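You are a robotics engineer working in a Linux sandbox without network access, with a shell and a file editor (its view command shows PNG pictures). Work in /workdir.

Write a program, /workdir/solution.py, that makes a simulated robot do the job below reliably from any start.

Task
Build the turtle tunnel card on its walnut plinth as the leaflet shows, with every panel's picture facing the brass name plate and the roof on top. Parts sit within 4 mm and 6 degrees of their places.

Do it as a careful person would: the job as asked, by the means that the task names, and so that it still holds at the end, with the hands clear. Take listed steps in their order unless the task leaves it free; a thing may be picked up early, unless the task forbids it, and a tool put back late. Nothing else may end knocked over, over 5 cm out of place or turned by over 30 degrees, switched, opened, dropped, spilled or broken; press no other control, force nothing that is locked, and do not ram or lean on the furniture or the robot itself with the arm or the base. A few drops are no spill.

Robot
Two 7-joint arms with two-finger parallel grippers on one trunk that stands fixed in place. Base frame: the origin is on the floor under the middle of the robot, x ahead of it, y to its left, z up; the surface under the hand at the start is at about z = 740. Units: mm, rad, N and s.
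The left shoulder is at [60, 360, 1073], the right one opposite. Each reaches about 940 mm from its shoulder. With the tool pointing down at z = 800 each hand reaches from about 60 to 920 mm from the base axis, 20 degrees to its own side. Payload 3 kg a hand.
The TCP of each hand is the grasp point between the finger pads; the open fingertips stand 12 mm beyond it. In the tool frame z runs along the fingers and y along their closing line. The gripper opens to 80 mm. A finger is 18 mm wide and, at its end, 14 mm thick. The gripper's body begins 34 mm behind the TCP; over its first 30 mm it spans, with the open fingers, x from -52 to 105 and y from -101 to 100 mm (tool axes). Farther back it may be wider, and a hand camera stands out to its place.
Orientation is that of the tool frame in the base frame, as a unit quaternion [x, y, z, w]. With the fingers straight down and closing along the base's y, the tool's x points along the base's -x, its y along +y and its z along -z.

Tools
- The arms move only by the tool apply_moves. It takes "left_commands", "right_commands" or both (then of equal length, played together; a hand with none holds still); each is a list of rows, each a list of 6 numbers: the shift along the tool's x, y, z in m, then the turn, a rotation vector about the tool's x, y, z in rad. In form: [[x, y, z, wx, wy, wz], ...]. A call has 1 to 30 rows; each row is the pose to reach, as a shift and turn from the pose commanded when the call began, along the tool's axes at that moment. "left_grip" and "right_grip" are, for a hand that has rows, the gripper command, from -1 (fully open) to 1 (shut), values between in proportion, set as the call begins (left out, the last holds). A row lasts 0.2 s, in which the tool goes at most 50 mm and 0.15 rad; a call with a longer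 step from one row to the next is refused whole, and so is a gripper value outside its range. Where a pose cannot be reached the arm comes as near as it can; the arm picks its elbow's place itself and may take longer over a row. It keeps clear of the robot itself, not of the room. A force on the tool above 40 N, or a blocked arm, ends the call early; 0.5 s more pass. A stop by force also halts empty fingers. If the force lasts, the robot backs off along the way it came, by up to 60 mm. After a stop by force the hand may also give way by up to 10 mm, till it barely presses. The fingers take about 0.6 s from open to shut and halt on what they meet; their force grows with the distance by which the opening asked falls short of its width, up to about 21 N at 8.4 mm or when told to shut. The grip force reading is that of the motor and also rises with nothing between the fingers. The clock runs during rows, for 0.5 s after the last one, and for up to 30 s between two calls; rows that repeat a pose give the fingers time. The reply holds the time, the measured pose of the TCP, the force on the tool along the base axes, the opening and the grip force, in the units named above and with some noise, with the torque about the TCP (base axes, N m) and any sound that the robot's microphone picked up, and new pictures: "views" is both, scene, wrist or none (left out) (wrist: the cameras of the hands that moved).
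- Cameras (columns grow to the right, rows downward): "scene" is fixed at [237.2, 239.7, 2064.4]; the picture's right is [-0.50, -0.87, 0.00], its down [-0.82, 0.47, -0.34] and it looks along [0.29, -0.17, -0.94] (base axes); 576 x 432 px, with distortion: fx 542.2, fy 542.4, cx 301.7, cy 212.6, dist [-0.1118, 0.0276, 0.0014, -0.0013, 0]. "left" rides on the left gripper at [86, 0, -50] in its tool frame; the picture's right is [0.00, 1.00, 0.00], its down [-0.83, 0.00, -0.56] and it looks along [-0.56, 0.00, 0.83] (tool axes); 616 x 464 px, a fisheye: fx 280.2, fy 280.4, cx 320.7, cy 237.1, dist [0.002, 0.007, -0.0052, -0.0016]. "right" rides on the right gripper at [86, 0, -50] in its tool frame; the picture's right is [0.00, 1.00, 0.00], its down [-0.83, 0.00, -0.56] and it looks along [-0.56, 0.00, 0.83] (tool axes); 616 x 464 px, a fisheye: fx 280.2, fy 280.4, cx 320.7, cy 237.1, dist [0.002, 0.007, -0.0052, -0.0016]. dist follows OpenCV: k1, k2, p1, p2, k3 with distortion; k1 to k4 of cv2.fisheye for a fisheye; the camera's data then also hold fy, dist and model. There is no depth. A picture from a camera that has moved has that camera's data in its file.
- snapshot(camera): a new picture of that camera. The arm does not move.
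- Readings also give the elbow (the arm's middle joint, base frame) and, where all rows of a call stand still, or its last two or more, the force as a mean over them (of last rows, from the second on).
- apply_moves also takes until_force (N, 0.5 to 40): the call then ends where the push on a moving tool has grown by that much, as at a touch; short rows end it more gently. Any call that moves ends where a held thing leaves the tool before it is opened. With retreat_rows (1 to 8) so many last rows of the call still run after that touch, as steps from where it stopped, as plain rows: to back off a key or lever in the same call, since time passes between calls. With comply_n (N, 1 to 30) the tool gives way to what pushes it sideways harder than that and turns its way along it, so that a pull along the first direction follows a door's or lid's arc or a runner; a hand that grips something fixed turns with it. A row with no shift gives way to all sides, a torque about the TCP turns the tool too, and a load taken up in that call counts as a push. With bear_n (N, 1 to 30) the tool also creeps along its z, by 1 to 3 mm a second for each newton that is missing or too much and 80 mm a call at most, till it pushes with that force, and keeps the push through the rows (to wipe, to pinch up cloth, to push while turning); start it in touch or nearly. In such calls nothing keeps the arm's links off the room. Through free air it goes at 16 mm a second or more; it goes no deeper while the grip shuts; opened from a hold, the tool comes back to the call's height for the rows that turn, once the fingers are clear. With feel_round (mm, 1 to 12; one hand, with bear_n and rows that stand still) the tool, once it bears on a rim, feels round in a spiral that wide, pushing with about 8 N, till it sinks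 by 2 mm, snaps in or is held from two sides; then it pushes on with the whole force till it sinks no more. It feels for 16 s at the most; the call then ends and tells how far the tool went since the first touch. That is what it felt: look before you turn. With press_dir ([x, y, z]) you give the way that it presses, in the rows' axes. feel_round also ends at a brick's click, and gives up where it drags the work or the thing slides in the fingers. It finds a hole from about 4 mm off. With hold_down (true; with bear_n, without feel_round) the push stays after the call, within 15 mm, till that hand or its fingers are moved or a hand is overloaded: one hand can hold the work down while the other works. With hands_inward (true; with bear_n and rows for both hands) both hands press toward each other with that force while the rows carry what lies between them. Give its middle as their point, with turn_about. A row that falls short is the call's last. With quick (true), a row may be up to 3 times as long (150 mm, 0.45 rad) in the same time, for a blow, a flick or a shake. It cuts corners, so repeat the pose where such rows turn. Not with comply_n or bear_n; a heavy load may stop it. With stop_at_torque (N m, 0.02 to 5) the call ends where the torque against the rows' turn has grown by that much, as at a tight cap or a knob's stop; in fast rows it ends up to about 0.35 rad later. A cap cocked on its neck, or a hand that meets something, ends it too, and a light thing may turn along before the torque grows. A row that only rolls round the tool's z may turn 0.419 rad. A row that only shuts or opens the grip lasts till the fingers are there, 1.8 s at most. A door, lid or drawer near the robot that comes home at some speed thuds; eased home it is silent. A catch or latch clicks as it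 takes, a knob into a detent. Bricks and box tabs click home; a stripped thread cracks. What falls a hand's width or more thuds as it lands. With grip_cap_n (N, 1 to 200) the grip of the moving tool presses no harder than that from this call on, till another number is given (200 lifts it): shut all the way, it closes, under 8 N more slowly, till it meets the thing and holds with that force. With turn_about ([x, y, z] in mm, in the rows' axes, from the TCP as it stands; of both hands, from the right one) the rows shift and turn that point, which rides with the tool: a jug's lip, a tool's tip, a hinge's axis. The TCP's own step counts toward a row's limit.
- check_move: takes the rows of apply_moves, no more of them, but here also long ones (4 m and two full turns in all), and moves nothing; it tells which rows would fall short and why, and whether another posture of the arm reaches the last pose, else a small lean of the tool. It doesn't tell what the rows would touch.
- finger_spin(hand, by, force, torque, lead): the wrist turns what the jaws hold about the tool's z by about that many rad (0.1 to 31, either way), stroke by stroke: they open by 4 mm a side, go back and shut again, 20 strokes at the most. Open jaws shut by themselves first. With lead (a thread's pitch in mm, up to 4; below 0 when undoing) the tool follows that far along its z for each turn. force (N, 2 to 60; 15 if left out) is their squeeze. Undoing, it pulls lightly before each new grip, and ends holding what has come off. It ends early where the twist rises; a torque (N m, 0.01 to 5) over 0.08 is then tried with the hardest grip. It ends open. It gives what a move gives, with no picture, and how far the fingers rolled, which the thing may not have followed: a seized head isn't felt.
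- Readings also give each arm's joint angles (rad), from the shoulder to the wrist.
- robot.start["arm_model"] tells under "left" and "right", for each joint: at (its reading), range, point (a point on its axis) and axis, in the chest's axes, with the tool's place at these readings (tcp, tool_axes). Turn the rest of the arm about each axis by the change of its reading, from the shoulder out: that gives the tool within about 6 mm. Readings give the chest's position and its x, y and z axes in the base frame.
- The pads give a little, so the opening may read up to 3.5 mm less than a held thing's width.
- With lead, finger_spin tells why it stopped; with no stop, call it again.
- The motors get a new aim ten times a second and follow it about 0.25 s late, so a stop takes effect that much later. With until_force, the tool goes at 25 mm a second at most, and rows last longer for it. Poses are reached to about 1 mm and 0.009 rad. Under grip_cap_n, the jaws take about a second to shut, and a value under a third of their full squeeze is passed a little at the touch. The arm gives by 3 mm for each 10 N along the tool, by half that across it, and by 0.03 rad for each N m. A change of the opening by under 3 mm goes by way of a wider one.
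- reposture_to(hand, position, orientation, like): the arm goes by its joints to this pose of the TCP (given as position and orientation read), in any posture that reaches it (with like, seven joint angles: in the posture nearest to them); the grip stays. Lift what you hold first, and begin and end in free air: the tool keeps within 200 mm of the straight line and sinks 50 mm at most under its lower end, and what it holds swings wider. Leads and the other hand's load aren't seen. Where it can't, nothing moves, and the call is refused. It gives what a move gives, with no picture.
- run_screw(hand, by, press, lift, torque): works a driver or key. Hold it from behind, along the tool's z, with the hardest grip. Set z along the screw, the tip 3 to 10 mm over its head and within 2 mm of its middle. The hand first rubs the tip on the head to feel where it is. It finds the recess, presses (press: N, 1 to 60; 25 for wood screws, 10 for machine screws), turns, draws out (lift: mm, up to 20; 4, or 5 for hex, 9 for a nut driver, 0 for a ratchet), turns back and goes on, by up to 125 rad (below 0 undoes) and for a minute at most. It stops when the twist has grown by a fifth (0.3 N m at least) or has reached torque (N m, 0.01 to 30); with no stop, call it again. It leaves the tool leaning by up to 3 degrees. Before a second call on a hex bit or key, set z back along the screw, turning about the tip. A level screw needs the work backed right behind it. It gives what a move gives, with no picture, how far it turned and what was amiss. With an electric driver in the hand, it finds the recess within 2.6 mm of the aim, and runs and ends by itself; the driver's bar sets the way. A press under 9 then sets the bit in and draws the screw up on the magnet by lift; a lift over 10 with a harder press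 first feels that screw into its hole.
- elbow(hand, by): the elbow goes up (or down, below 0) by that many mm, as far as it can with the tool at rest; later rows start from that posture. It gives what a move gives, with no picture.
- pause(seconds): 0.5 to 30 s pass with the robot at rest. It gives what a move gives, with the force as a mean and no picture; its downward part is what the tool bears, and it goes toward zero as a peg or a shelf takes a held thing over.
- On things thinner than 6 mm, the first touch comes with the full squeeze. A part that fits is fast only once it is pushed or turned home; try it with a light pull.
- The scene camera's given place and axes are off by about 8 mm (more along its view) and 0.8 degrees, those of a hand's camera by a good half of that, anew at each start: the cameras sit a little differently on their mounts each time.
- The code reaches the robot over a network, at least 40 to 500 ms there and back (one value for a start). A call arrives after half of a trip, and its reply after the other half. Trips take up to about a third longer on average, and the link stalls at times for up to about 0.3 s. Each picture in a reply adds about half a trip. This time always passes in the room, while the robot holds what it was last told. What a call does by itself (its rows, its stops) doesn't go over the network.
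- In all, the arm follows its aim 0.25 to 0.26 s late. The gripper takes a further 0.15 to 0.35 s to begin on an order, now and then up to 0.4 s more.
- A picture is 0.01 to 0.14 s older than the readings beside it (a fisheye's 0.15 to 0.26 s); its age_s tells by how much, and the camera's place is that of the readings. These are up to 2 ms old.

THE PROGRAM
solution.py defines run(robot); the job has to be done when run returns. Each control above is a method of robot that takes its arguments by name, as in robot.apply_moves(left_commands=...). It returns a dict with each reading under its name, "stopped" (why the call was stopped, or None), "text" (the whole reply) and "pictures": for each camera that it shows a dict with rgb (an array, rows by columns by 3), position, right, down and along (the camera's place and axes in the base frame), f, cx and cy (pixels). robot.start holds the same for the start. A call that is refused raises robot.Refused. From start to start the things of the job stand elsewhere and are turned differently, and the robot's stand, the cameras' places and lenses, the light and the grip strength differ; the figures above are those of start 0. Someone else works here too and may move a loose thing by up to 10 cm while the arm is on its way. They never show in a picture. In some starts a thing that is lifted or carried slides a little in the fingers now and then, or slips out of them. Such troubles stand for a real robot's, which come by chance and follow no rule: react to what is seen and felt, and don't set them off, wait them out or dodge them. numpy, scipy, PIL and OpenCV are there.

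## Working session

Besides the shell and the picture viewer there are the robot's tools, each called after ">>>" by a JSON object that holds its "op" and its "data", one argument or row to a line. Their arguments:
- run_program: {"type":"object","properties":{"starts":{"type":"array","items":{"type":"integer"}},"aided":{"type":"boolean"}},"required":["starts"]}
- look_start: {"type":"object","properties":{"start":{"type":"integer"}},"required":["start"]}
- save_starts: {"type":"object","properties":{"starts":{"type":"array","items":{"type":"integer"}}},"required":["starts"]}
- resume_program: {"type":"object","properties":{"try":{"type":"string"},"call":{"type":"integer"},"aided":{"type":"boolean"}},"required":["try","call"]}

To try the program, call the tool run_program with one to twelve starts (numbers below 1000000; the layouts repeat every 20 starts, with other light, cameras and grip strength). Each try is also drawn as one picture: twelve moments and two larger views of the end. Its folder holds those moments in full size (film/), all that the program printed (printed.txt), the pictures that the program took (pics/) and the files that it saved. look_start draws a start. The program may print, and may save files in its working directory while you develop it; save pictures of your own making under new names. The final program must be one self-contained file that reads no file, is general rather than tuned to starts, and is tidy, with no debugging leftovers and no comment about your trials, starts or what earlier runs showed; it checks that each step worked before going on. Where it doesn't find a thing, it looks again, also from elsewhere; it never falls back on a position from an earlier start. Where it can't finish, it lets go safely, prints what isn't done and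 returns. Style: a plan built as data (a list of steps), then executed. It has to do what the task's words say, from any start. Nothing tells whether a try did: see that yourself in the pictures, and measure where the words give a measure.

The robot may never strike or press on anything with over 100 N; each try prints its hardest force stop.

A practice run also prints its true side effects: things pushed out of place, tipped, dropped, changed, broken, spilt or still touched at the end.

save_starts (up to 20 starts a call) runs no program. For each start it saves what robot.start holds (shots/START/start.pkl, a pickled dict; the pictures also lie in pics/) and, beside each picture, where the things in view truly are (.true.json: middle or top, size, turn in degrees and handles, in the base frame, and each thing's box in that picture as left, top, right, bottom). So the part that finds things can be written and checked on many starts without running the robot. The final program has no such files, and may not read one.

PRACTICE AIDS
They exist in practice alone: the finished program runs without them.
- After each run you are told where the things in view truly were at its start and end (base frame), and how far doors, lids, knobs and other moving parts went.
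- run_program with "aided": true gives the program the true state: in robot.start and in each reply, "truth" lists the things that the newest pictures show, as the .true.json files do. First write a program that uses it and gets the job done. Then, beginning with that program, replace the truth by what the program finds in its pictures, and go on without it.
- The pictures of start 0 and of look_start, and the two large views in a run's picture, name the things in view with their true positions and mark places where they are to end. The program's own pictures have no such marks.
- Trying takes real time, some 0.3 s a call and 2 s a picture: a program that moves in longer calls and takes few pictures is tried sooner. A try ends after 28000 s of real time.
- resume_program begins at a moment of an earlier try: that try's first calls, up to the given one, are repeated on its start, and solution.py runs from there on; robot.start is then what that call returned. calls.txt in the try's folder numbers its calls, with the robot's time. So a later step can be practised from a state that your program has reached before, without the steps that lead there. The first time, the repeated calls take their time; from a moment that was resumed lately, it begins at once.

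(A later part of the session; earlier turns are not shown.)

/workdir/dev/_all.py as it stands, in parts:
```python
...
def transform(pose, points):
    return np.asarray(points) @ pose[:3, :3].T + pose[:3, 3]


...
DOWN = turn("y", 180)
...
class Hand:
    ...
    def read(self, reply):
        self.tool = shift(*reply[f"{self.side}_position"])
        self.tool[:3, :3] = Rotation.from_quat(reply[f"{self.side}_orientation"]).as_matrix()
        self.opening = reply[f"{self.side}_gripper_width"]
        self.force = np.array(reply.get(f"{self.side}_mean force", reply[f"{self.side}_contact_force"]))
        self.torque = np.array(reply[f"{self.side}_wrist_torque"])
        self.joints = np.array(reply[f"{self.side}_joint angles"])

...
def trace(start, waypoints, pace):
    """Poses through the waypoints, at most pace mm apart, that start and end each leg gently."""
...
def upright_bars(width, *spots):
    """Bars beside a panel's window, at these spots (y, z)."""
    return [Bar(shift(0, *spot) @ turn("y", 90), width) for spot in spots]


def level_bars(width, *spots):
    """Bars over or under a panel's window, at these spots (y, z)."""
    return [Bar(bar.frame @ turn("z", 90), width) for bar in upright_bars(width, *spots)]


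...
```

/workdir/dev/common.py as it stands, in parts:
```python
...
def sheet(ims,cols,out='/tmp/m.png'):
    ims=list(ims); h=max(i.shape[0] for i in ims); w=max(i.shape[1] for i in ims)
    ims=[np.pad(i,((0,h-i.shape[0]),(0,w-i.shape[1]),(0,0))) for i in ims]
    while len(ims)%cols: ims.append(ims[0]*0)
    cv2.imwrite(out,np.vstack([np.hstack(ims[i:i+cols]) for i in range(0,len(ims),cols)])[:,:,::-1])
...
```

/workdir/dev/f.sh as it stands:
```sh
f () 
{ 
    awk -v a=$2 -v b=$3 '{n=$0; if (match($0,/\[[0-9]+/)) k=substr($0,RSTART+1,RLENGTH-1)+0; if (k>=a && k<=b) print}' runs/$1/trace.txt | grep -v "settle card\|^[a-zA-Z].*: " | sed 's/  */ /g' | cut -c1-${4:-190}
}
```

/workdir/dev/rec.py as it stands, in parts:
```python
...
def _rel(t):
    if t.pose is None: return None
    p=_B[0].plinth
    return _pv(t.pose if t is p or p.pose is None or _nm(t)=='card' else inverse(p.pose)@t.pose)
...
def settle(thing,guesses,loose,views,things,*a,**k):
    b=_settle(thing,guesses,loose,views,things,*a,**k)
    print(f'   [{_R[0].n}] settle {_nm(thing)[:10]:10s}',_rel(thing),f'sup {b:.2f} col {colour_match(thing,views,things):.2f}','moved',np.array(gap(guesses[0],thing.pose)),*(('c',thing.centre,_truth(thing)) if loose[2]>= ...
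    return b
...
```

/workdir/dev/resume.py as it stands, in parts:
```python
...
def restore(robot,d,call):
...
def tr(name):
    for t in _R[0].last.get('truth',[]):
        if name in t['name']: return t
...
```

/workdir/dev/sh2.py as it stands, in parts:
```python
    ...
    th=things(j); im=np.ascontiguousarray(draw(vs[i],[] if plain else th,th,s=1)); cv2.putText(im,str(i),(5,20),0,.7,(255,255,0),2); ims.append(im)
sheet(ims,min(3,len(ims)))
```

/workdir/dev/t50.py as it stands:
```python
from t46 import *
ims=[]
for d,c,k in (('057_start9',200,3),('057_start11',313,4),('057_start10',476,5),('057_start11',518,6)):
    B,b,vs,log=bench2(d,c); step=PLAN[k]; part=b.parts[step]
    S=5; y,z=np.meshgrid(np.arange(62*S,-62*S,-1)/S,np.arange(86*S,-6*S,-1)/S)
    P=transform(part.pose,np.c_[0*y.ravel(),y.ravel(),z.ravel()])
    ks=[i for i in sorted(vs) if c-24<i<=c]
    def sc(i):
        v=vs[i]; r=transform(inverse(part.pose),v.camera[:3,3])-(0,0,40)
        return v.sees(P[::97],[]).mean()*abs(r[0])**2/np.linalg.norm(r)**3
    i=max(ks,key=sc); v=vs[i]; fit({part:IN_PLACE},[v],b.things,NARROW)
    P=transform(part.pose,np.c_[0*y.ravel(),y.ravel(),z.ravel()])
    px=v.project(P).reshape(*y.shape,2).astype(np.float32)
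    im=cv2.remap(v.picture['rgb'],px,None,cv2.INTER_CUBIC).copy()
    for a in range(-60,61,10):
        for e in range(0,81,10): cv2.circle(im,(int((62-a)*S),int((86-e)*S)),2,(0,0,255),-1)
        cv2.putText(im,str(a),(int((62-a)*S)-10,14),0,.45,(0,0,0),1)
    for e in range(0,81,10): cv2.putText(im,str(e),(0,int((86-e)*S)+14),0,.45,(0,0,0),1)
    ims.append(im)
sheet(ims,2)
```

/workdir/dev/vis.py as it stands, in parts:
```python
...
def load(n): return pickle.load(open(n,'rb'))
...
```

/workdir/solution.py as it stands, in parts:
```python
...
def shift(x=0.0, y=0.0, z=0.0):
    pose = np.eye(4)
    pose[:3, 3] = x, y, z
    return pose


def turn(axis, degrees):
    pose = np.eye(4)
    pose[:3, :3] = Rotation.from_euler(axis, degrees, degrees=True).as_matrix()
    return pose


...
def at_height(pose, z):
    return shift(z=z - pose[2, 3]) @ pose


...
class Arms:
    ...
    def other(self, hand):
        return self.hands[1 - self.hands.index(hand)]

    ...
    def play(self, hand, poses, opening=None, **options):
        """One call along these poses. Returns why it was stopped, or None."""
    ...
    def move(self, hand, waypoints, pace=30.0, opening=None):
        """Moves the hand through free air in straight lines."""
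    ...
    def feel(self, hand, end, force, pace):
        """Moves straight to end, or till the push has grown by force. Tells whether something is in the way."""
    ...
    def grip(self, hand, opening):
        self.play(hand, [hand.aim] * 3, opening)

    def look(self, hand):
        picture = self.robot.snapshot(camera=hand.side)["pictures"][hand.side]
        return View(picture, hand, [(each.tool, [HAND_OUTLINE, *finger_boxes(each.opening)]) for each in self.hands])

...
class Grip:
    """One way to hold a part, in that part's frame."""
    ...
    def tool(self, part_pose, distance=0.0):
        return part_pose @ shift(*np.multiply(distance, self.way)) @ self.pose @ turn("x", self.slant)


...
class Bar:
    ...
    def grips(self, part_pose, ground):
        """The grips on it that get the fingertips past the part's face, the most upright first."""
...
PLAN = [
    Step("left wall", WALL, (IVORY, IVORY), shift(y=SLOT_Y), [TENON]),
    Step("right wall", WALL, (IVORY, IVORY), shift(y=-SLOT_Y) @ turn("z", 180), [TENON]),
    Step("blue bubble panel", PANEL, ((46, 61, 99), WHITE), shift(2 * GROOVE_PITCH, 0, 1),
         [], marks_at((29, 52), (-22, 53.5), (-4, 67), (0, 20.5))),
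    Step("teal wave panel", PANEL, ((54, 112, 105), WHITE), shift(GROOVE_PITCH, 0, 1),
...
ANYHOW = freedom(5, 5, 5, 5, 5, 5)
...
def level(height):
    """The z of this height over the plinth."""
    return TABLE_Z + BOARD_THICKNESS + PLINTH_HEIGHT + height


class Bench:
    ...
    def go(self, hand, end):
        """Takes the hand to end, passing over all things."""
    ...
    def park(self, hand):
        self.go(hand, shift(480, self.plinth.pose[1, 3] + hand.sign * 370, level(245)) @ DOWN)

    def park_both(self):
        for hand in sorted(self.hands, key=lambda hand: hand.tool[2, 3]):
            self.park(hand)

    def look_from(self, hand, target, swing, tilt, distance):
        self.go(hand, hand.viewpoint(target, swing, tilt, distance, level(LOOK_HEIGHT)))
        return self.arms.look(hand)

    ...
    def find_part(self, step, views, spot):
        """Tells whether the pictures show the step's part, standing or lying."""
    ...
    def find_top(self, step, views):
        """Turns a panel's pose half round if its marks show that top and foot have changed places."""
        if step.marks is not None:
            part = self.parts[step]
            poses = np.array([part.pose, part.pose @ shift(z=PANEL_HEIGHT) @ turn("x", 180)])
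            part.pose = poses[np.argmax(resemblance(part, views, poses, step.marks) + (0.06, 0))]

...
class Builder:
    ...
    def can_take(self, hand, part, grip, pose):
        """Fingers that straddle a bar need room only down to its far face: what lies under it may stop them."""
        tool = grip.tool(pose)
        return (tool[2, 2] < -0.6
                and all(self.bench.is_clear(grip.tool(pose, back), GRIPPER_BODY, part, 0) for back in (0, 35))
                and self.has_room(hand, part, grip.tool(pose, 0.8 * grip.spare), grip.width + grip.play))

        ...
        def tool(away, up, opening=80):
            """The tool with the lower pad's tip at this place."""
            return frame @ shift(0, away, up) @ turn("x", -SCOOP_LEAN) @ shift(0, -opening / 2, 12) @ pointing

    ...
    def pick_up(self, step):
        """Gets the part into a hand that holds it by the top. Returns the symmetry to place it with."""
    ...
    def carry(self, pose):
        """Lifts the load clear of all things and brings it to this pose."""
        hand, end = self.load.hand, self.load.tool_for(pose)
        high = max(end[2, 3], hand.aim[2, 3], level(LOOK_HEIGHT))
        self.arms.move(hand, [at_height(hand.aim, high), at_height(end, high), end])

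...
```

>>> {"op": "run_program", "data": {
  "starts": [12,13,14,15],
  "aided": true
}}

```text
start 12: the program ran to its end; ended at 1164 s after 574 calls; force stops 0; side effects: none; picture: runs/060_start12/film.png
truly, at the start (base frame, mm): grooved side wall middle [672.0, 154.0, 805.0], turned -90.0 degrees; grooved side wall middle [672.0, -94.0, 805.0], turned 90.0 degrees; cream window panel middle [719.0, -202.0, 791.0], turned -90.0 degrees; pink coral panel middle [540.0, 262.0, 791.0], turned -90.0 degrees; green turtle panel middle [720.0, 262.0, 791.0], turned -90.0 degrees; teal wave panel middle [650.0, -202.0, 791.0], turned -90.0 degrees; blue bubble panel middle [630.0, 262.0, 791.0], turned -90.0 degrees; walnut roof middle [483.0, -250.0, 762.0], turned 18.0 degrees; walnut plinth middle [629.0, 30.0, 763.0], turned -90.0 degrees; tunnel card board middle [627.0, 30.0, 752.0], turned -90.0 degrees; tunnel card leaflet middle [892.0, 30.0, 873.0], turned -90.0 degrees
truly, at the end (base frame, mm): grooved side wall middle [637.0, 86.0, 813.0], turned -90.0 degrees; grooved side wall middle [637.0, -27.0, 813.0], turned 90.0 degrees; cream window panel middle [758.0, -207.0, 755.0], turned -83.0 degrees; pink coral panel middle [537.0, 233.0, 761.0], turned -83.0 degrees; green turtle panel middle [621.0, 112.0, 803.0], turned -90.0 degrees; teal wave panel middle [655.0, 30.0, 815.0], turned -90.0 degrees; blue bubble panel middle [598.0, 231.0, 760.0], turned 83.0 degrees; walnut roof middle [637.0, 31.0, 871.0], turned 90.0 degrees
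SAY drop blue  u=0.62 [113] [([613.0, 261.0, 762.0], 87.0, 77)]
[158] TROUBLE the fingers did not get hold of the part
[192] TROUBLE the fingers did not get hold of the part
[198] TROUBLE the blue bubble panel could not be placed
SAY drop teal  u=0.36 [214] [([648.0, -130.0, 801.0], -89.0, 13)]
SAY drop green u=0.73 [282] [([620.0, 91.0, 867.0], -90.0, 106)]
[317] TROUBLE the fingers did not get hold of the part
[341] TROUBLE no grip gets at the part
[345] TROUBLE the green turtle panel could not be placed
SAY drop pink  u=0.28 [361] [([518.0, 197.0, 758.0], -93.0, 110)]
[410] TROUBLE the other hand cannot take the part over
[459] TROUBLE a move was stopped: stopped in row 13 (left hand): the held thing left the t
[465] TROUBLE the pink coral panel could not be placed
SAY drop cream u=-0.08 [481] [([725.0, -207.0, 791.0], -90.0, 4)]
[504] TROUBLE no grip gets at the part
[535] TROUBLE a move was stopped: stopped in row 8 (right hand): the held thing left the t
[543] TROUBLE the cream window panel could not be placed

start 13: the program ran to its end; ended at 1542 s after 616 calls; force stops 0; side effects: none; picture: runs/060_start13/film.png
truly, at the start (base frame, mm): grooved side wall middle [672.0, 254.0, 805.0], turned -90.0 degrees; grooved side wall middle [672.0, 6.0, 805.0], turned 90.0 degrees; cream window panel middle [719.0, -102.0, 791.0], turned -90.0 degrees; pink coral panel middle [540.0, 362.0, 791.0], turned -90.0 degrees; green turtle panel middle [720.0, 362.0, 791.0], turned -90.0 degrees; teal wave panel middle [650.0, -102.0, 791.0], turned -90.0 degrees; blue bubble panel middle [630.0, 362.0, 791.0], turned -90.0 degrees; walnut roof middle [464.0, 61.0, 761.0], turned 121.0 degrees; walnut plinth middle [629.0, 130.0, 763.0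], turned -90.0 degrees; tunnel card leaflet middle [892.0, 130.0, 873.0], turned -90.0 degrees; tunnel card board middle [627.0, 130.0, 752.0], turned -90.0 degrees
truly, at the end (base frame, mm): grooved side wall middle [637.0, 186.0, 813.0], turned -90.0 degrees; grooved side wall middle [637.0, 73.0, 813.0], turned 90.0 degrees; cream window panel middle [654.0, -60.0, 766.0], turned -86.0 degrees; pink coral panel middle [514.0, 264.0, 752.0], turned -177.0 degrees; green turtle panel middle [602.0, 360.0, 766.0], turned 112.0 degrees; teal wave panel middle [610.0, -102.0, 758.0], turned -90.0 degrees; blue bubble panel middle [592.0, 402.0, 759.0], turned -93.0 degrees; walnut roof middle [638.0, 130.0, 870.0], turned 90.0 degrees
SAY drop blue  u=0.06 [104] [([590.0, 350.0, 758.0], -90.0, 99)]
[184] TROUBLE a move was stopped: stopped (right hand): the arm was blocked (forearm on so
[213] TROUBLE no grip gets at the part
[216] TROUBLE the blue bubble panel could not be placed
SAY drop teal  u=-0.07 [232] [([609.0, -102.0, 758.0], -90.0, 99)]
[264] TROUBLE the fingers did not get hold of the part
[294] TROUBLE the fingers did not get hold of the part
[300] TROUBLE the teal wave panel could not be placed
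SAY drop green u=0.57 [315] [([601.0, 359.0, 766.0], 113.0, 87)]
[363] TROUBLE the part is not to be seen
[401] TROUBLE the part is not to be seen
[405] TROUBLE the green turtle panel could not be placed
SAY drop pink  u=0.61 [420] [([515.0, 270.0, 752.0], -173.0, 90)]
[453] TROUBLE the fingers did not get hold of the part
[484] TROUBLE the fingers did not get hold of the part
[489] TROUBLE the pink coral panel could not be placed
SAY drop cream u=0.20 [505] [([654.0, -60.0, 766.0], -86.0, 90)]
[554] TROUBLE the part is not where it was
[580] TROUBLE the part is not where it was
[585] TROUBLE the cream window panel could not be placed

start 14: the program ran to its end; ended at 1225 s after 561 calls; force stops 0; side effects: none; picture: runs/060_start14/film.png
truly, at the start (base frame, mm): grooved side wall middle [722.0, 104.0, 805.0], turned -90.0 degrees; grooved side wall middle [722.0, -144.0, 805.0], turned 90.0 degrees; cream window panel middle [770.0, -252.0, 791.0], turned -90.0 degrees; pink coral panel middle [589.0, 212.0, 791.0], turned -90.0 degrees; green turtle panel middle [770.0, 212.0, 791.0], turned -90.0 degrees; teal wave panel middle [700.0, -252.0, 791.0], turned -90.0 degrees; blue bubble panel middle [680.0, 212.0, 791.0], turned -90.0 degrees; walnut roof middle [564.0, -213.0, 764.0], turned -21.0 degrees; walnut plinth middle [680.0, -20.0, 763.0], turned -90.0 degrees; tunnel card board middle [677.0, -20.0, 752.0], turned -90.0 degrees; tunnel card leaflet middle [942.0, -20.0, 873.0], turned -90.0 degrees
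truly, at the end (base frame, mm): grooved side wall middle [686.0, 40.0, 813.0], turned -89.0 degrees; grooved side wall middle [688.0, -73.0, 813.0], turned 91.0 degrees; cream window panel middle [710.0, -220.0, 759.0], turned -89.0 degrees; pink coral panel middle [669.0, -17.0, 815.0], turned -89.0 degrees; green turtle panel middle [686.0, -17.0, 815.0], turned -89.0 degrees; teal wave panel middle [705.0, -15.0, 815.0], turned -89.0 degrees; walnut roof middle [687.0, -16.0, 870.0], turned -89.0 degrees
SAY drop blue  u=0.50 [111] [([656.0, 235.0, 760.0], 90.0, 78)]
[185] TROUBLE refused reposture_to left it found no way there; nothing moved
SAY drop teal  u=0.44 [234] [([656.0, -148.0, 763.0], -90.0, 97)]
[320] TROUBLE a move was stopped: stopped in row 6 (left hand): the held thing left the to
SAY drop pink  u=-0.08 [386] [([595.0, 178.0, 791.0], -90.0, 6)]
SAY drop cream u=0.18 [456] [([707.0, -214.0, 759.0], -87.0, 90)]
[492] TROUBLE the fingers did not get hold of the part
[525] TROUBLE the fingers did not get hold of the part
[530] TROUBLE the cream window panel could not be placed

start 15: the program ran to its end; ended at 1570 s after 662 calls; force stops 0; side effects: none; picture: runs/060_start15/film.png
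truly, at the start (base frame, mm): grooved side wall middle [772.0, 54.0, 805.0], turned -90.0 degrees; grooved side wall middle [772.0, -194.0, 805.0], turned 90.0 degrees; cream window panel middle [820.0, -302.0, 791.0], turned -90.0 degrees; pink coral panel middle [639.0, 162.0, 791.0], turned -90.0 degrees; green turtle panel middle [820.0, 162.0, 791.0], turned -90.0 degrees; teal wave panel middle [750.0, -302.0, 791.0], turned -90.0 degrees; blue bubble panel middle [730.0, 162.0, 791.0], turned -90.0 degrees; walnut roof middle [590.0, -342.0, 763.0], turned -57.0 degrees; walnut plinth middle [730.0, -70.0, 763.0], turned -90.0 degrees; tunnel card board middle [727.0, -70.0, 752.0], turned -90.0 degrees
truly, at the end (base frame, mm): grooved side wall middle [737.0, -13.0, 813.0], turned -90.0 degrees; grooved side wall middle [737.0, -126.0, 813.0], turned 90.0 degrees; cream window panel middle [686.0, -291.0, 752.0], turned 72.0 degrees; pink coral panel middle [719.0, -70.0, 815.0], turned -90.0 degrees; green turtle panel middle [756.0, 107.0, 765.0], turned -97.0 degrees; teal wave panel middle [755.0, -69.0, 815.0], turned -90.0 degrees; walnut roof middle [738.0, -69.0, 870.0], turned -90.0 degrees
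SAY drop blue  u=0.37 [107] [([709.0, 96.0, 761.0], -99.0, 101)]
[170] TROUBLE the fingers did not get hold of the part
SAY drop teal  u=0.26 [280] [([746.0, -247.0, 800.0], -89.0, 11)]
SAY drop green u=0.29 [347] [([754.0, 105.0, 765.0], -96.0, 90)]
[387] TROUBLE the fingers did not get hold of the part
[426] TROUBLE the fingers did not get hold of the part
[433] TROUBLE the green turtle panel could not be placed
SAY drop pink  u=0.37 [449] [([629.0, 76.0, 759.0], -92.0, 90)]
SAY drop cream u=0.60 [540] [([682.0, -292.0, 758.0], 72.0, 90)]
[574] TROUBLE the fingers did not get hold of the part
[627] TROUBLE the fingers did not get hold of the part
[633] TROUBLE the cream window panel could not be placed
```

```bash
cd /workdir; cat > dev/g.sh <<'E'
g () { . /workdir/dev/f.sh; f $1 $2 $3 400 | grep -v "measure\|NOTE\|on purpose" | grep -v "settle.*moved \[[^]]*\]$" | sed 's/ STOP.*/ STOP/; s/ t=[0-9.]*//; s/ cpu=[0-9]*//; s/ moved \[[^]]*\]//; s/\[(\[.*//; s/ F \[[^]]*\]//' | cut -c1-130; }
E
. dev/g.sh; for a in "060_start13 232 300" "060_start13 420 489" "060_start14 456 530" "060_start15 347 433" "060_start15 540 633"; do echo "-- $a"; g $a; done
```

```text
-- 060_start13 232 300
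SAY drop teal u=-0.07 [232] 
 [253] settle teal wave [ 11.99 -231.58 -10.15 -179.48 -80.84 179.62] sup 0.98 col 0.85 c [ 609.52 -102.12 756.43] 
== teal wave panel [253] right [ 3.95 -47.5 42.86 0. -80.84 0. ] 10
 [261] settle teal wave [ 12.37 -231.68 -9.88 -179.8 -80.74 179.91] sup 0.99 col 0.84 c [ 609.91 -102.2 756.64] 
 [263] right at [ 606.6 -149.2 772.6] w 25.0 STOP
 [264] TROUBLE the fingers did not get hold of the part
 [283] settle teal wave [ 12.09 -231.71 -9.29 -177.81 -80.7 177.7 ] sup 0.98 col 0.84 c [ 610.36 -102.26 757.21] 
== teal wave panel [283] right [ 3.95 47.5 42.85 0. -80.72 0. ] 10
 [291] settle teal wave [ 12.31 -231.66 -9.69 -177.66 -80.93 177.58] sup 0.99 col 0.84 c [ 610.55 -102.24 756.96] 
 [293] right at [607.5 -54.5 772.6] w 24.3 STOP
 [294] TROUBLE the fingers did not get hold of the part
 [300] TROUBLE the teal wave panel could not be placed
== green turtle panel [300] left [ 0. 0. 75.5 180. 0. 90. ] 22
-- 060_start13 420 489
SAY drop pink u=0.61 [420] 
 [441] settle pink coral [-117.47 100.26 -22.94 91.22 -89.19 -174. ] sup 0.99 col 0.96 c [515.47 269.64 750. ] 
== pink coral panel [441] right [ 4. -27.94 75. 90. -0. -89.2 ] 10
 [448] settle pink coral [-117.13 100.48 -23.31 72.77 -89.53 -155.62] sup 0.99 col 0.96 c [515.85 269.86 749.73] 
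 [450] right at [484. 301.4 763.5] w 20.1 STOP
 [451] right at [484.1 301.3 763.6] w 0.0 
 [453] TROUBLE the fingers did not get hold of the part
 [472] settle pink coral [-120.75 94.53 -23.41 29.54 -89.65 -116.02] sup 1.00 col 0.97 c [514.75 264.32 749.75] 
== pink coral panel [472] right [ 4. -27.99 75. 90. -0. -89.84] 10
 [479] settle pink coral [-120.45 94.54 -23.53 15.95 -89.79 -102.43] sup 1.00 col 0.97 c [515.05 264.32 749.56] 
 [481] right at [484.6 297.4 763.4] w 20.8 STOP
 [482] right at [484.6 297.3 763.4] w 0.3 
 [484] TROUBLE the fingers did not get hold of the part
 [489] TROUBLE the pink coral panel could not be placed
== cream window panel [489] right [ 0. 0. 75.5 180. 0. -90. ] 22
-- 060_start14 456 530
SAY drop cream u=0.18 [456] 
 [480] settle cream wind [ 56.34 -196.41 -14.14 -93.04 -82.11 94.6 ] sup 0.97 col 0.95 c [ 707.38 -213.8 759.75] 
== cream window panel [480] right [ 4. -48.5 40.47 0. -89.57 0. ] 10
 [487] settle cream wind [ 56.49 -196.36 -14.47 -93.46 -82.22 95.01] sup 0.96 col 0.94 c [ 707.53 -213.75 759.39] 
 [489] right at [ 708.8 -259.9 779. ] w 22.8 STOP
 [490] right at [ 708.8 -259.7 779. ] w 0.1 
 [492] TROUBLE the fingers did not get hold of the part
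 [513] settle cream wind [ 56.33 -197.37 -14.65 -94.2 -82.25 95.71] sup 0.96 col 0.95 c [ 707.42 -214.57 759.13] 
== cream window panel [513] right [ 3.96 -49.06 40.46 -8. -89.42 0. ] 10
 [520] settle cream wind [ 56.5 -197.38 -14.7 -95.23 -82.33 96.77] sup 0.95 col 0.95 c [ 707.59 -214.59 758.99] 
 [522] right at [ 710.1 -262.5 777.2] w 23.2 STOP
 [523] right at [ 710. -262.5 777.3] w 0.1 
 [525] TROUBLE the fingers did not get hold of the part
 [530] TROUBLE the cream window panel could not be placed
== roof [530] right [ 0. 0. 20.5 180. 0. -90. ] 26
-- 060_start15 347 433
SAY drop green u=0.29 [347] 
 [374] settle green turt [ 56.31 171.48 -8.98 -92.24 -88.88 87.07] sup 1.00 col 0.98 c [754.3 105.36 765.37] 
== green turtle panel [374] left [ 4. 27.92 7.3 90. 0. -91.12] 10
 [382] settle green turt [ 56.4 171.51 -8.84 -89.79 -88.83 84.58] sup 1.00 col 0.98 c [754.39 105.41 765.55] 
 [384] left at [790.6 130.4 775.3] w 25.1 STOP
 [385] left at [789.8 129.5 775.4] w 0.0 
 [387] TROUBLE the fingers did not get hold of the part
 [413] settle green turt [ 58.64 171.08 -10.06 -122.04 -88.81 115.38] sup 0.91 col 0.88 c [756.56 106.18 763.88] 
== green turtle panel [413] left [ 4. 48.3 28.96 0. -89.37 0. ] 10
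 [421] settle green turt [ 56.85 171.43 -8.85 -94.18 -88.87 87.44] sup 1.00 col 0.99 c [754.78 106.6 765.48] 
 [423] left at [772.2 153.7 773.2] w 23.3 STOP
 [424] left at [772.1 153.2 773.9] w 0.1 
 [426] TROUBLE the fingers did not get hold of the part
 [433] TROUBLE the green turtle panel could not be placed
== pink coral panel [433] left [ 0. 0. 75.5 180. 0. 90. ] 22
-- 060_start15 540 633
SAY drop cream u=0.60 [540] 
 [564] settle cream wind [ -76.37 -241.02 -13.56 -179. 83.8 -106.9 ] sup 0.63 col 0.41 c [ 672.14 -272.64 756.49] 
 [564] settle cream wind [ 3.02 -35.42 -19.97 -3.54 2.01 64.61] sup 0.57 col 0.31 c [ 738.07 -102.72 794.31] 
 [564] settle cream wind [ -76.9 -240.54 -22.85 17.75 86.07 89.59] sup 0.57 col 0.42 c [ 671.85 -272.08 754.14] 
 [564] settle cream wind [ 2.01 17.37 -3.35 -91.37 81.74 178.5 ] sup 0.77 col 0.24 c [738.61 -92.24 770.89] 
 [564] settle cream wind [-46.64 -7.45 83.75 124.96 89.44 125.23] sup 0.81 col 0.34 c [730.1 -76.86 857.9 ] 
== cream window panel [564] right [-3.96 0.03 5.44 82. 0. 89.54] 10
 [569] settle cream wind [-46.98 -6.97 83.9 138.04 89.55 138.24] sup 0.83 col 0.27 c [729.76 -76.43 858.04] 
 [571] right at [695.4 -76.2 863.7] w 21.7 
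 [572] right at [697.7 -76.2 867.3] w 0.0 
 [574] TROUBLE the fingers did not get hold of the part
 [595] settle cream wind [ -77.7 -104.64 -22.75 30.87 77.58 20.53] sup 0.42 col 0.44 c [ 697.59 -181.67 759.01] 
 [595] settle cream wind [ -46.66 -108.59 -2.1 1.81 30.21 -1.27] sup 0.43 col 0.33 c [ 710.12 -179.88 806.83] 
 [595] settle cream wind [ 45.32 100.52 -31.63 3.87 7.36 32.19] sup 0.42 col 0.37 c [787.99 31.31 782.33] 
 [595] settle cream wind [ 3.73 20.67 -1.83 25.93 81.06 -61.58] sup 0.60 col 0.19 c [742.04 -88.52 778.14] 
 [595] settle cream wind [-15.38 -7.31 95.56 176.55 79.29 176.64] sup 0.60 col 0.48 c [760.72 -76.83 862.51] 
 [595] settle cream wind [-27.31 -6.08 92.71 -51.36 86.62 -53.14] sup 0.59 col 0.37 c [749.44 -76.91 868.56] 
 [595] settle cream wind [-15.38 -7.31 95.56 176.55 79.29 176.64] sup 0.60 col 0.48 c [760.72 -76.83 862.51] 
 [605] settle cream wind [ 59.3 170.67 -10.08 -134.33 -89. 127.53] sup 1.00 col 0.00 c [756.55 105.79 763.82] 
 [605] settle cream wind [ 58.78 171.38 -8.06 -112.6 -89.19 105.63] sup 1.00 col 0.00 c [756.05 106.61 766.1 ] 
 [605] settle cream wind [ 60.09 169.65 -12.25 -60.76 -87.55 53.3 ] sup 0.95 col 0.00 c [757.41 105.24 762.97] 
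 [605] settle cream wind [ 59. 171.39 -7.86 -117.49 -89.17 110.53] sup 1.00 col 0.00 c [756.27 106.61 766.25] 
 [605] settle cream wind [ 91.38 83.28 80.3 5.31 -67.26 -51.08] sup 0.36 col 0.40 c [802.33 39.86 870.08] 
 [605] settle cream wind [ 11.89 117.04 100.26 6.1 46.07 98.57] sup 0.49 col 0.44 c [748.77 76.38 902.24] 
 [605] settle cream wind [ 59.3 170.67 -10.08 -134.33 -89. 127.53] sup 1.00 col 0.00 c [756.55 105.79 763.82] 
 [615] settle cream wind [ -15.98 -233.93 -16.66 -87.56 -83.55 69.55] sup 0.98 col 0.87 c [ 682.57 -291.1 757.9 ] 
== cream window panel [615] right [ 4. 48.5 40.48 0. -89.72 0. ] 10
 [622] settle cream wind [ -92.16 -208.93 -16.52 93.9 -83.62 68.13] sup 0.99 col 0.88 c [ 682.47 -290.83 757.55] 
 [624] right at [ 668. -336.5 772.2] w 23.2 STOP
 [625] right at [ 668.1 -336.3 772.3] w 0.1 
 [627] TROUBLE the fingers did not get hold of the part
 [633] TROUBLE the cream window panel could not be placed
== roof [633] right [ 0. 0. 20.5 180. 0. -90. ] 26
```

```bash
cd /workdir; grep -n "^==" runs/060_start13/trace.txt | head -3; cat > dev/x41.py <<'E'
def lay(B,step,x,y,lean=-20,z=4):
    b=B.bench; arms=B.arms; part=b.parts[step]; B.pick_up(step); hand=B.load.hand
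    pose=b.plinth.pose@shift(x,y,z-23)@turn('y',lean); B.carry(pose); arms.grip(hand,30); B.load=None
    arms.move(hand,[at_height(hand.aim,level(140))]); arms.grip(hand,80)
    part.pose=b.plinth.pose@shift(x,y,-22)@turn('y',90*np.sign(lean)); return hand
def refind(B,hand,step):
    b=B.bench; part=b.parts[step]; spot=part.centre
    views=[b.look_from(hand,spot,sw,t,220) for sw,t in ((0,0),(90,0))]
    if settle(part,[part.pose],ANYHOW,views,b.things)<.85:
        part.pose=None; assert b.find_part(step,views,spot); b.find_top(step,views)
def _run(robot):
    B=restore(robot,RUN,CALL); b=B.bench; arms=B.arms; step=PLAN[3]; part=b.parts[step]
    b.built[:]=PLAN[:2]; b.park_both()
    hand=lay(B,step,-25,-200); b.park(arms.other(hand))
    for cap,force,lean in ((4,3,0),(7,3,0),(2,3,0),(12,3,0),(200,3,0),(4,3,20),(200,3,20)):
        refind(B,hand,step); bar=step.bars[1]
        g=next(g for g in bar.grips(part.pose,0) if abs(np.degrees(np.arccos(-g.tool(part.pose)[2,2]))-lean)<4 and B.can_take(hand,part,Grip(g.pose,g.width,g.play,g.way,14),part.pose))
        b.go(hand,g.tool(part.pose,20)); arms.grip(hand,25); arms.feel(hand,g.tool(part.pose),force,2); z=hand.tool[2,3]; f=hand.force[2]
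        arms.play(hand,[hand.aim]*10,0,grip_cap_n=cap); w=hand.opening; down=hand.aim
        arms.move(hand,[shift(z=25)@down],pace=5); w2=hand.opening; arms.look(hand); t=tr('teal')
        arms.play(hand,[hand.aim]*6,0,grip_cap_n=200); w3=hand.opening
        print('SAY',cap,lean,_rel(part)[:3].round(),'z',z,f,'w',w,w2,w3,t and (t['centre'],t['tilt']))
        arms.move(hand,[shift(z=2)@down],pace=5); arms.grip(hand,25); arms.move(hand,[shift(z=30)@down]); arms.grip(hand,80)
E
cat > dev/mx.sh <<'E'
cd /workdir; { cat src/*.py dev/rec.py dev/resume.py dev/$1; echo "RUN,CALL='$2',$3"; } > solution.py; python -c "import solution"
E
chmod +x dev/mx.sh
```

```text
11:== left wall [32 t=41.0 cpu=65] left [  0.   0.  70. 180.   0. 180.] 24
21:== right wall [59 t=107.4 cpu=67] right [  0.   0.  70. 180.   0.   0.] 24
31:== blue bubble panel [87 t=146.6 cpu=69] left [  0.    0.   75.5 180.    0.   90. ] 22
```

```bash
cd /workdir; dev/mx.sh x41.py 060_start13 87
```

```text
(no output)
```

>>> {"op": "resume_program", "data": {
  "try": "060_start13",
  "call": 87,
  "aided": true
}}

```text
start 13: the program ran to its end; ended at 391 s after 141 calls; force stops 0; side effects: none; picture: runs/061_start13/film.png
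truly, at the start (base frame, mm): grooved side wall middle [672.0, 254.0, 805.0], turned -90.0 degrees; grooved side wall middle [672.0, 6.0, 805.0], turned 90.0 degrees; cream window panel middle [719.0, -102.0, 791.0], turned -90.0 degrees; pink coral panel middle [540.0, 362.0, 791.0], turned -90.0 degrees; green turtle panel middle [720.0, 362.0, 791.0], turned -90.0 degrees; teal wave panel middle [650.0, -102.0, 791.0], turned -90.0 degrees; blue bubble panel middle [630.0, 362.0, 791.0], turned -90.0 degrees; walnut roof middle [464.0, 61.0, 761.0], turned 121.0 degrees; walnut plinth middle [629.0, 130.0, 763.0], turned -90.0 degrees; tunnel card leaflet middle [892.0, 130.0, 873.0], turned -90.0 degrees; tunnel card board middle [627.0, 130.0, 752.0], turned -90.0 degrees
truly, at the end (base frame, mm): grooved side wall middle [637.0, 187.0, 813.0], turned -90.0 degrees; grooved side wall middle [638.0, 73.0, 813.0], turned 90.0 degrees; cream window panel middle [719.0, -102.0, 791.0], turned -90.0 degrees; pink coral panel middle [540.0, 362.0, 791.0], turned -90.0 degrees; green turtle panel middle [720.0, 362.0, 791.0], turned -90.0 degrees; teal wave panel middle [569.0, -75.0, 752.0], turned -90.0 degrees; blue bubble panel middle [630.0, 362.0, 791.0], turned -90.0 degrees; walnut roof middle [464.0, 61.0, 761.0], turned 121.0 degrees; walnut plinth middle [630.0, 130.0, 763.0], turned -90.0 degrees; tunnel card board middle [627.0, 130.0, 752.0], turned -90.0 degrees; tunnel card leaflet middle [892.0, 130.0, 873.0], turned -90.0 degrees
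SAY 4 0 [ -29. -200.  -23.] z 765.5 0.7 w 0.0 0.0 0.0 ([568.0, -73.0, 752.0], 90)
SAY 7 0 [ -28. -202.  -23.] z 765.4 0.5 w 0.0 0.0 0.0 ([568.0, -73.0, 752.0], 90)
SAY 2 0 [ -28. -201.  -22.] z 765.5 -0.6 w 0.0 0.0 0.0 ([569.0, -73.0, 752.0], 90)
SAY 12 0 [ -28. -202.  -23.] z 765.4 0.4 w 0.0 0.0 0.0 ([569.0, -73.0, 752.0], 90)
SAY 200 0 [ -28. -202.  -23.] z 765.4 1.2 w 0.0 0.0 0.0 ([569.0, -73.0, 752.0], 90)
SAY 4 20 [ -28. -202.  -23.] z 767.8 0.6 w 0.0 0.0 0.0 ([569.0, -74.0, 752.0], 90)
SAY 200 20 [ -28. -203.  -23.] z 767.6 0.6 w 0.1 0.1 0.1 ([569.0, -75.0, 752.0], 90)
```

```bash
cd /workdir; . dev/g.sh; for a in "057_start10 268 282" "057_start10 556 570" "057_start11 389 402" "060_start14 255 330" "060_start15 470 490" "060_start12 382 465" "060_start12 481 543"; do echo "-- $a"; g $a; done
```

```text
-- 057_start10 268 282
 [269] settle teal wave [ -11.72 -230.16 -1.75 -178.95 74.48 -179.07] sup 0.99 col 0.73 c [ 664.49 -200.53 761.44] 
 [273] right at [ 643.3 -238.7 795.8] w 80.3 STOP
 [280] right at [ 656.3 -205. 843.6] w 1.3 
 [281] right at [ 656.2 -205. 843.6] w 1.3 
-- 057_start10 556 570
 [556] settle cream wind [ 29.97 -135.87 -3.2 -179.49 -76.05 178.42] sup 1.00 col 0.77 c [ 628.74 -105.31 761.04] 
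== cream window panel [556] right [ 4. -49.5 43. 0. 84. 180. ] 8
 [564] settle cream wind [ 29.99 -135.92 -3.24 -179.6 -75.99 178.52] sup 1.00 col 0.79 c [ 628.78 -105.36 760.96] 
 [566] right at [ 621.8 -154.3 772.9] w 19.2 STOP
 [567] right at [ 621.8 -154.1 773. ] w 8.4 
-- 057_start11 389 402
 [389] settle pink coral [ -79.59 195.23 -2.77 176.78 -69.28 -179.83] sup 0.91 col 0.83 c [519.43 226.51 756.49] 
== pink coral panel [389] left [ 4. -49. 53. 0. 84. 180.] 8
 [397] settle pink coral [ -79.72 195.28 -2.43 176.75 -69.29 -179.84] sup 0.93 col 0.86 c [519.3 226.59 756.83] 
 [399] left at [500. 178. 764.1] w 20.2 STOP
 [400] left at [499.9 178. 764.2] w 9.7 
-- 060_start14 255 330
 [259] settle teal wave [ 7.19 -131.26 -6.01 -163.18 -81.8 161.82] sup 1.00 col 0.83 c [ 656.88 -147.55 762.71] 
== teal wave panel [259] right [ 3.91 -6.86 15. 90. 0. -102.39] 10
 [266] settle teal wave [ 7.13 -131.25 -5.89 -163.2 -81.8 161.84] sup 1.00 col 0.86 c [ 656.82 -147.54 762.82] 
 [268] right at [ 680.8 -155.1 774.8] w 39.7 STOP
 [269] right at [ 680.9 -155.2 775.2] w 33.9 
 [282] settle teal wave [-206.15 13.33 171.67 -0.33 -0.31 -55.75] sup 0.96 col 0.75 c [480.06 -7.34 985.82] 
 [285] left at [ 500.8 8.4 1021.4] w 23.8 
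 [286] left at [ 500.8 8.4 1021. ] w 1.7 
 [303] left at [704.1 9.9 926.2] w 1.7 
 [304] left at [704.6 9.2 857.6] w 1.7 
 [305] left at [703.6 9.9 850.1] w 1.7 
== green turtle panel [310] left [ 0. 0. 75.5 180. 0. 90. ] 22
 [317] left at [766.1 212.3 827. ] w 24.3 
 [318] left at [766.1 211.6 826.8] w 1.5 
 [320] left at [762.3 212.6 947.9] w 0.0 STOP
-- 060_start15 470 490
 [475] settle pink coral [-66.33 143.45 -15.26 95.61 -82.84 -97.66] sup 0.96 col 0.85 c [631.21 75.69 758.65] 
== pink coral panel [475] left [ 3.96 50.06 56.45 8. -89.3 -0. ] 10
 [483] settle pink coral [-67.86 143.51 -15.9 87.69 -82.85 -89.78] sup 0.99 col 0.94 c [629.67 75.73 758.69] 
 [485] left at [615.3 125.2 769.9] w 21.2 
 [486] left at [615.3 125.2 769.9] w 9.9 
-- 060_start12 382 465
 [386] settle pink coral [-78.79 163.95 -2.17 177.47 -68.81 178.95] sup 0.93 col 0.76 c [521.3 196.35 757.89] 
== pink coral panel [386] left [ 3.96 -1.93 9.14 82. -0. -89.01] 10
 [394] settle pink coral [ -81.51 164.52 -3.17 175.67 -69.48 -179.43] sup 0.94 col 0.84 c [518.42 197.11 757.35] 
 [396] left at [545.4 193.7 772. ] w 29.8 
 [397] left at [545.4 193.7 771.9] w 20.3 
 [410] settle pink coral [-158.48 -9.27 177.84 -0.71 -12.91 79.91] sup 0.91 col 0.80 c [477.32 11.83 991.31] 
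 [410] TROUBLE the other hand cannot take the part over
 [418] left at [543.2 194. 772.5] w 20.3 STOP
 [444] settle pink coral [ -80.55 161.99 -3.86 175.55 -69.79 -178.17] sup 0.90 col 0.81 c [519.66 193.51 756.87] 
== pink coral panel [444] left [ 3.76 49.5 55.12 0. -69.85 0. ] 10
 [452] settle pink coral [ -81.9 162.59 -2.84 175.67 -69.88 -178.32] sup 0.98 col 0.91 c [518.29 194.12 757.95] 
 [454] left at [505.4 244.3 764.1] w 20.6 STOP
 [455] left at [505.4 244.2 764.1] w 10.1 
 [459] left at [504.8 243.6 912.4] w 0.2 STOP
 [465] TROUBLE the pink coral panel could not be placed
== cream window panel [465] right [ 0. 0. 75.5 180. 0. -90. ] 22
-- 060_start12 481 543
SAY drop cream u=-0.08 [481] 
 [504] TROUBLE no grip gets at the part
== cream window panel [522] right [ 0. 0. 75.5 180. 0. -90. ] 22
 [532] right at [ 726.9 -206.5 826.6] w 24.5 
 [533] right at [ 726.4 -206.4 825.5] w 1.5 
 [535] right at [ 716.2 -182.9 958.7] w 0.0 STOP
 [543] TROUBLE the cream window panel could not be placed
== roof [543] right [ 0. 0. 20.5 180. 0. 90. ] 26
```

```bash
cd /workdir; sed -i "s/step=PLAN\[3\]/step=PLAN[5]/; s/tr('teal')/tr('pink')/; s/bar=step.bars\[1\]/bar=step.bars[1]/; s/hand=lay(B,step,-25,-200); b.park(arms.other(hand))/hand=lay(B,step,-25,-200); b.park(hand); hand=arms.other(hand)/" dev/x41.py; dev/mx.sh x41.py 060_start13 87
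```

```text
(no output)
```

>>> {"op": "resume_program", "data": {
  "try": "060_start13",
  "call": 87,
  "aided": true
}}

```text
start 13: the program ran to its end; ended at 178 s after 17 calls; force stops 0; side effects: tunnel pink is still touched; picture: runs/062_start13/film.png
truly, at the start (base frame, mm): grooved side wall middle [672.0, 254.0, 805.0], turned -90.0 degrees; grooved side wall middle [672.0, 6.0, 805.0], turned 90.0 degrees; cream window panel middle [719.0, -102.0, 791.0], turned -90.0 degrees; pink coral panel middle [540.0, 362.0, 791.0], turned -90.0 degrees; green turtle panel middle [720.0, 362.0, 791.0], turned -90.0 degrees; teal wave panel middle [650.0, -102.0, 791.0], turned -90.0 degrees; blue bubble panel middle [630.0, 362.0, 791.0], turned -90.0 degrees; walnut roof middle [464.0, 61.0, 761.0], turned 121.0 degrees; walnut plinth middle [629.0, 130.0, 763.0], turned -90.0 degrees; tunnel card leaflet middle [892.0, 130.0, 873.0], turned -90.0 degrees; tunnel card board middle [627.0, 130.0, 752.0], turned -90.0 degrees
truly, at the end (base frame, mm): grooved side wall middle [637.0, 184.0, 813.0], turned -87.0 degrees; grooved side wall middle [645.0, 69.0, 815.0], turned 93.0 degrees; cream window panel middle [719.0, -102.0, 791.0], turned -90.0 degrees; pink coral panel middle [586.0, 57.0, 877.0], turned -92.0 degrees; green turtle panel middle [720.0, 362.0, 791.0], turned -90.0 degrees; teal wave panel middle [650.0, -102.0, 791.0], turned -90.0 degrees; blue bubble panel middle [630.0, 362.0, 791.0], turned -90.0 degrees; walnut roof middle [464.0, 61.0, 761.0], turned 121.0 degrees; walnut plinth middle [632.0, 128.0, 763.0], turned -87.0 degrees; tunnel card board middle [627.0, 130.0, 752.0], turned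 -90.0 degrees; tunnel card leaflet middle [892.0, 130.0, 873.0], turned -90.0 degrees
[17] TROUBLE the left hand fell short of its aim
Stopped CRASH Trouble('the left hand fell short of its aim')
```

```bash
cd /workdir; sed -i "s/    pose=b.plinth.pose@shift(x,y,z-23)@turn('y',lean); B.carry(pose)/    b.park(arms.other(hand)) if y*hand.sign>0 else b.go(arms.other(hand),shift(350,-hand.sign*420,1100)@DOWN); arms.move(hand,[at_height(hand.aim,level(210))])\n    pose=b.plinth.pose@shift(x,y,z-23)@turn('y',lean); B.carry(pose)/" dev/x41.py; dev/mx.sh x41.py 060_start13 87
```

```text
(no output)
```

>>> {"op": "resume_program", "data": {
  "try": "060_start13",
  "call": 87,
  "aided": true
}}

```text
start 13: the program ran to its end; ended at 413 s after 144 calls; force stops 0; side effects: none; picture: runs/063_start13/film.png
truly, at the start (base frame, mm): grooved side wall middle [672.0, 254.0, 805.0], turned -90.0 degrees; grooved side wall middle [672.0, 6.0, 805.0], turned 90.0 degrees; cream window panel middle [719.0, -102.0, 791.0], turned -90.0 degrees; pink coral panel middle [540.0, 362.0, 791.0], turned -90.0 degrees; green turtle panel middle [720.0, 362.0, 791.0], turned -90.0 degrees; teal wave panel middle [650.0, -102.0, 791.0], turned -90.0 degrees; blue bubble panel middle [630.0, 362.0, 791.0], turned -90.0 degrees; walnut roof middle [464.0, 61.0, 761.0], turned 121.0 degrees; walnut plinth middle [629.0, 130.0, 763.0], turned -90.0 degrees; tunnel card leaflet middle [892.0, 130.0, 873.0], turned -90.0 degrees; tunnel card board middle [627.0, 130.0, 752.0], turned -90.0 degrees
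truly, at the end (base frame, mm): grooved side wall middle [637.0, 187.0, 813.0], turned -90.0 degrees; grooved side wall middle [638.0, 73.0, 813.0], turned 90.0 degrees; cream window panel middle [719.0, -102.0, 791.0], turned -90.0 degrees; pink coral panel middle [570.0, -72.0, 752.0], turned -93.0 degrees; green turtle panel middle [719.0, 362.0, 791.0], turned -90.0 degrees; teal wave panel middle [649.0, -102.0, 791.0], turned -90.0 degrees; blue bubble panel middle [629.0, 362.0, 791.0], turned -90.0 degrees; walnut roof middle [464.0, 61.0, 761.0], turned 121.0 degrees; walnut plinth middle [630.0, 130.0, 763.0], turned -90.0 degrees; tunnel card board middle [627.0, 130.0, 752.0], turned -90.0 degrees; tunnel card leaflet middle [892.0, 130.0, 873.0], turned -90.0 degrees
SAY 4 0 [ -26. -200.  -23.] z 763.4 0.6 w 10.1 10.1 9.8 ([566.0, -70.0, 778.0], 90)
SAY 7 0 [ -30. -201.  -22.] z 763.5 -0.1 w 10.2 10.2 10.0 ([567.0, -71.0, 777.0], 90)
SAY 2 0 [ -29. -202.  -22.] z 763.5 -0.5 w 10.5 10.5 10.1 ([568.0, -71.0, 777.0], 90)
SAY 12 0 [ -29. -203.  -22.] z 763.4 0.0 w 10.5 10.5 9.9 ([568.0, -71.0, 777.0], 90)
SAY 200 0 [ -27. -203.  -23.] z 763.5 -0.1 w 10.1 10.1 10.1 ([570.0, -71.0, 777.0], 90)
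SAY 4 20 [ -28. -203.  -23.] z 765.8 1.0 w 10.2 10.2 9.7 ([569.0, -71.0, 777.0], 90)
SAY 200 20 [ -26. -203.  -22.] z 765.8 -0.4 w 9.8 9.8 9.8 ([571.0, -72.0, 777.0], 90)
```

```bash
cd /workdir/dev; python - <<'E'
s=open('t50.py').read()
s=s.replace("for d,c,k in (('057_start9',200,3),('057_start11',313,4),('057_start10',476,5),('057_start11',518,6)):","for d,c,k in [(a.split(':')[0],*map(int,a.split(':')[1:])) for a in sys.argv[1:]]:").replace('S=5;','S=3;').replace('sheet(ims,2)','sheet(ims,min(3,len(ims)))').replace("range(-60,61,10)","range(-60,61,20)")
open('t50.py','w').write(s)
E
python t50.py 060_start13:449:5 060_start15:383:4 060_start13:262:3 060_start14:488:6 060_start15:623:6 060_start15:422:4
```

```text
(no output)
```

View /tmp/m.png

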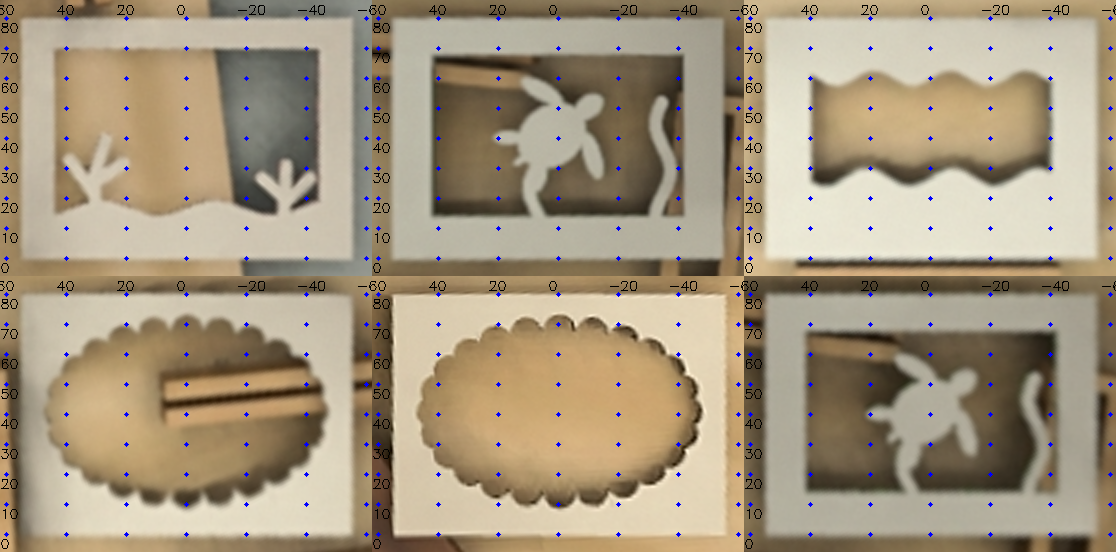

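```bash
cd /workdir; python - <<'E'
s=open('dev/x41.py').read()
s=s[:s.index('def _run')]+'''def _run(robot):
    B=restore(robot,RUN,CALL); b=B.bench; arms=B.arms
    b.built[:]=PLAN[:2]; b.park_both()
    for k in (3,6,4,5):
        step=PLAN[k]; part=b.parts[step]
        h=lay(B,step,-25,-200); hand=b.hands[1]; b.park(b.hands[0]); out=[]
        for name,bar in [('foot%d'%y,level_bars(35,(y,15))[0]) for y in (0,28,-28)]+[('top%d'%y,level_bars(28,(y,70))[0]) for y in (0,28,-28)]+[('side%d'%s,upright_bars(16,(s*47,44))[0]) for s in (1,-1)]:
            refind(B,hand,step)
            g=next((g for g in bar.grips(part.pose,0) if g.tool(part.pose)[2,2]<-.97 and B.can_take(hand,part,Grip(g.pose,g.width,g.play,g.way,14),part.pose)),None)
            if g is None: out.append(name+' none'); continue
            b.go(hand,g.tool(part.pose,20)); arms.grip(hand,bar.width+10); arms.feel(hand,g.tool(part.pose),3,2); z=hand.tool[2,3]
            arms.play(hand,[hand.aim]*8,0,grip_cap_n=200); out.append(f'{name} z{z:.1f} w{hand.opening}')
            arms.grip(hand,max(hand.opening+5,bar.width)); arms.move(hand,[shift(z=30)@hand.aim]); arms.grip(hand,80)
        print('SAY',step.name[:4],*out[:4]); print('SAY',*out[4:])
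        refind(B,hand,step); t=shift(*transform(part.pose,(0,0,5)))@DOWN@shift(z=-14)
        b.go(hand,shift(z=15)@t); arms.grip(hand,0); arms.feel(hand,shift(z=-14)@t,3,2)
        arms.play(hand,[hand.aim]*3+trace(hand.aim,[shift(y=-150)@hand.aim],8),bear_n=5); arms.move(hand,[at_height(hand.aim,level(140))]); arms.grip(hand,80); part.pose=None
'''
open('dev/x42.py','w').write(s)
E
dev/mx.sh x42.py 060_start13 87
```

```text
(no output)
```

>>> {"op": "resume_program", "data": {
  "try": "060_start13",
  "call": 87,
  "aided": true
}}

```text
start 13: the program ran to its end; ended at 719 s after 322 calls; force stops 1, the hardest at 40 N; side effects: tunnel green is still touched; picture: runs/064_start13/film.png
truly, at the start (base frame, mm): grooved side wall middle [672.0, 254.0, 805.0], turned -90.0 degrees; grooved side wall middle [672.0, 6.0, 805.0], turned 90.0 degrees; cream window panel middle [719.0, -102.0, 791.0], turned -90.0 degrees; pink coral panel middle [540.0, 362.0, 791.0], turned -90.0 degrees; green turtle panel middle [720.0, 362.0, 791.0], turned -90.0 degrees; teal wave panel middle [650.0, -102.0, 791.0], turned -90.0 degrees; blue bubble panel middle [630.0, 362.0, 791.0], turned -90.0 degrees; walnut roof middle [464.0, 61.0, 761.0], turned 121.0 degrees; walnut plinth middle [629.0, 130.0, 763.0], turned -90.0 degrees; tunnel card leaflet middle [892.0, 130.0, 873.0], turned -90.0 degrees; tunnel card board middle [627.0, 130.0, 752.0], turned -90.0 degrees
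truly, at the end (base frame, mm): grooved side wall middle [637.0, 187.0, 813.0], turned -90.0 degrees; grooved side wall middle [638.0, 73.0, 813.0], turned 90.0 degrees; cream window panel middle [591.0, -180.0, 752.0], turned -85.0 degrees; pink coral panel middle [539.0, 362.0, 791.0], turned -90.0 degrees; green turtle panel middle [570.0, -73.0, 753.0], turned -81.0 degrees; teal wave panel middle [593.0, -249.0, 741.0], turned -113.0 degrees; blue bubble panel middle [629.0, 362.0, 791.0], turned -90.0 degrees; walnut roof middle [464.0, 61.0, 761.0], turned 121.0 degrees; walnut plinth middle [630.0, 130.0, 763.0], turned -90.0 degrees; tunnel card board middle [627.0, 130.0, 752.0], turned -90.0 degrees; tunnel card leaflet middle [892.0, 130.0, 873.0], turned -90.0 degrees
SAY teal foot0 z763.3 w33.4 foot28 z763.3 w33.3 foot-28 z763.3 w32.9 top0 z763.3 w21.6
SAY top28 z763.5 w21.3 top-28 z763.5 w21.2 side1 none side-1 z763.3 w17.4
SAY crea foot0 z766.7 w19.9 foot28 z770.0 w0.1 foot-28 z771.9 w0.0 top0 z766.9 w0.1
SAY top28 z767.1 w0.0 top-28 z766.9 w0.1 side1 z764.8 w18.7 side-1 z766.6 w18.4
[322] TROUBLE a move was stopped: stopped in row 8 (right hand): the force on the tool pas
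Stopped CRASH Trouble('a move was stopped: stopped in row 8 (right hand): the force on the
```

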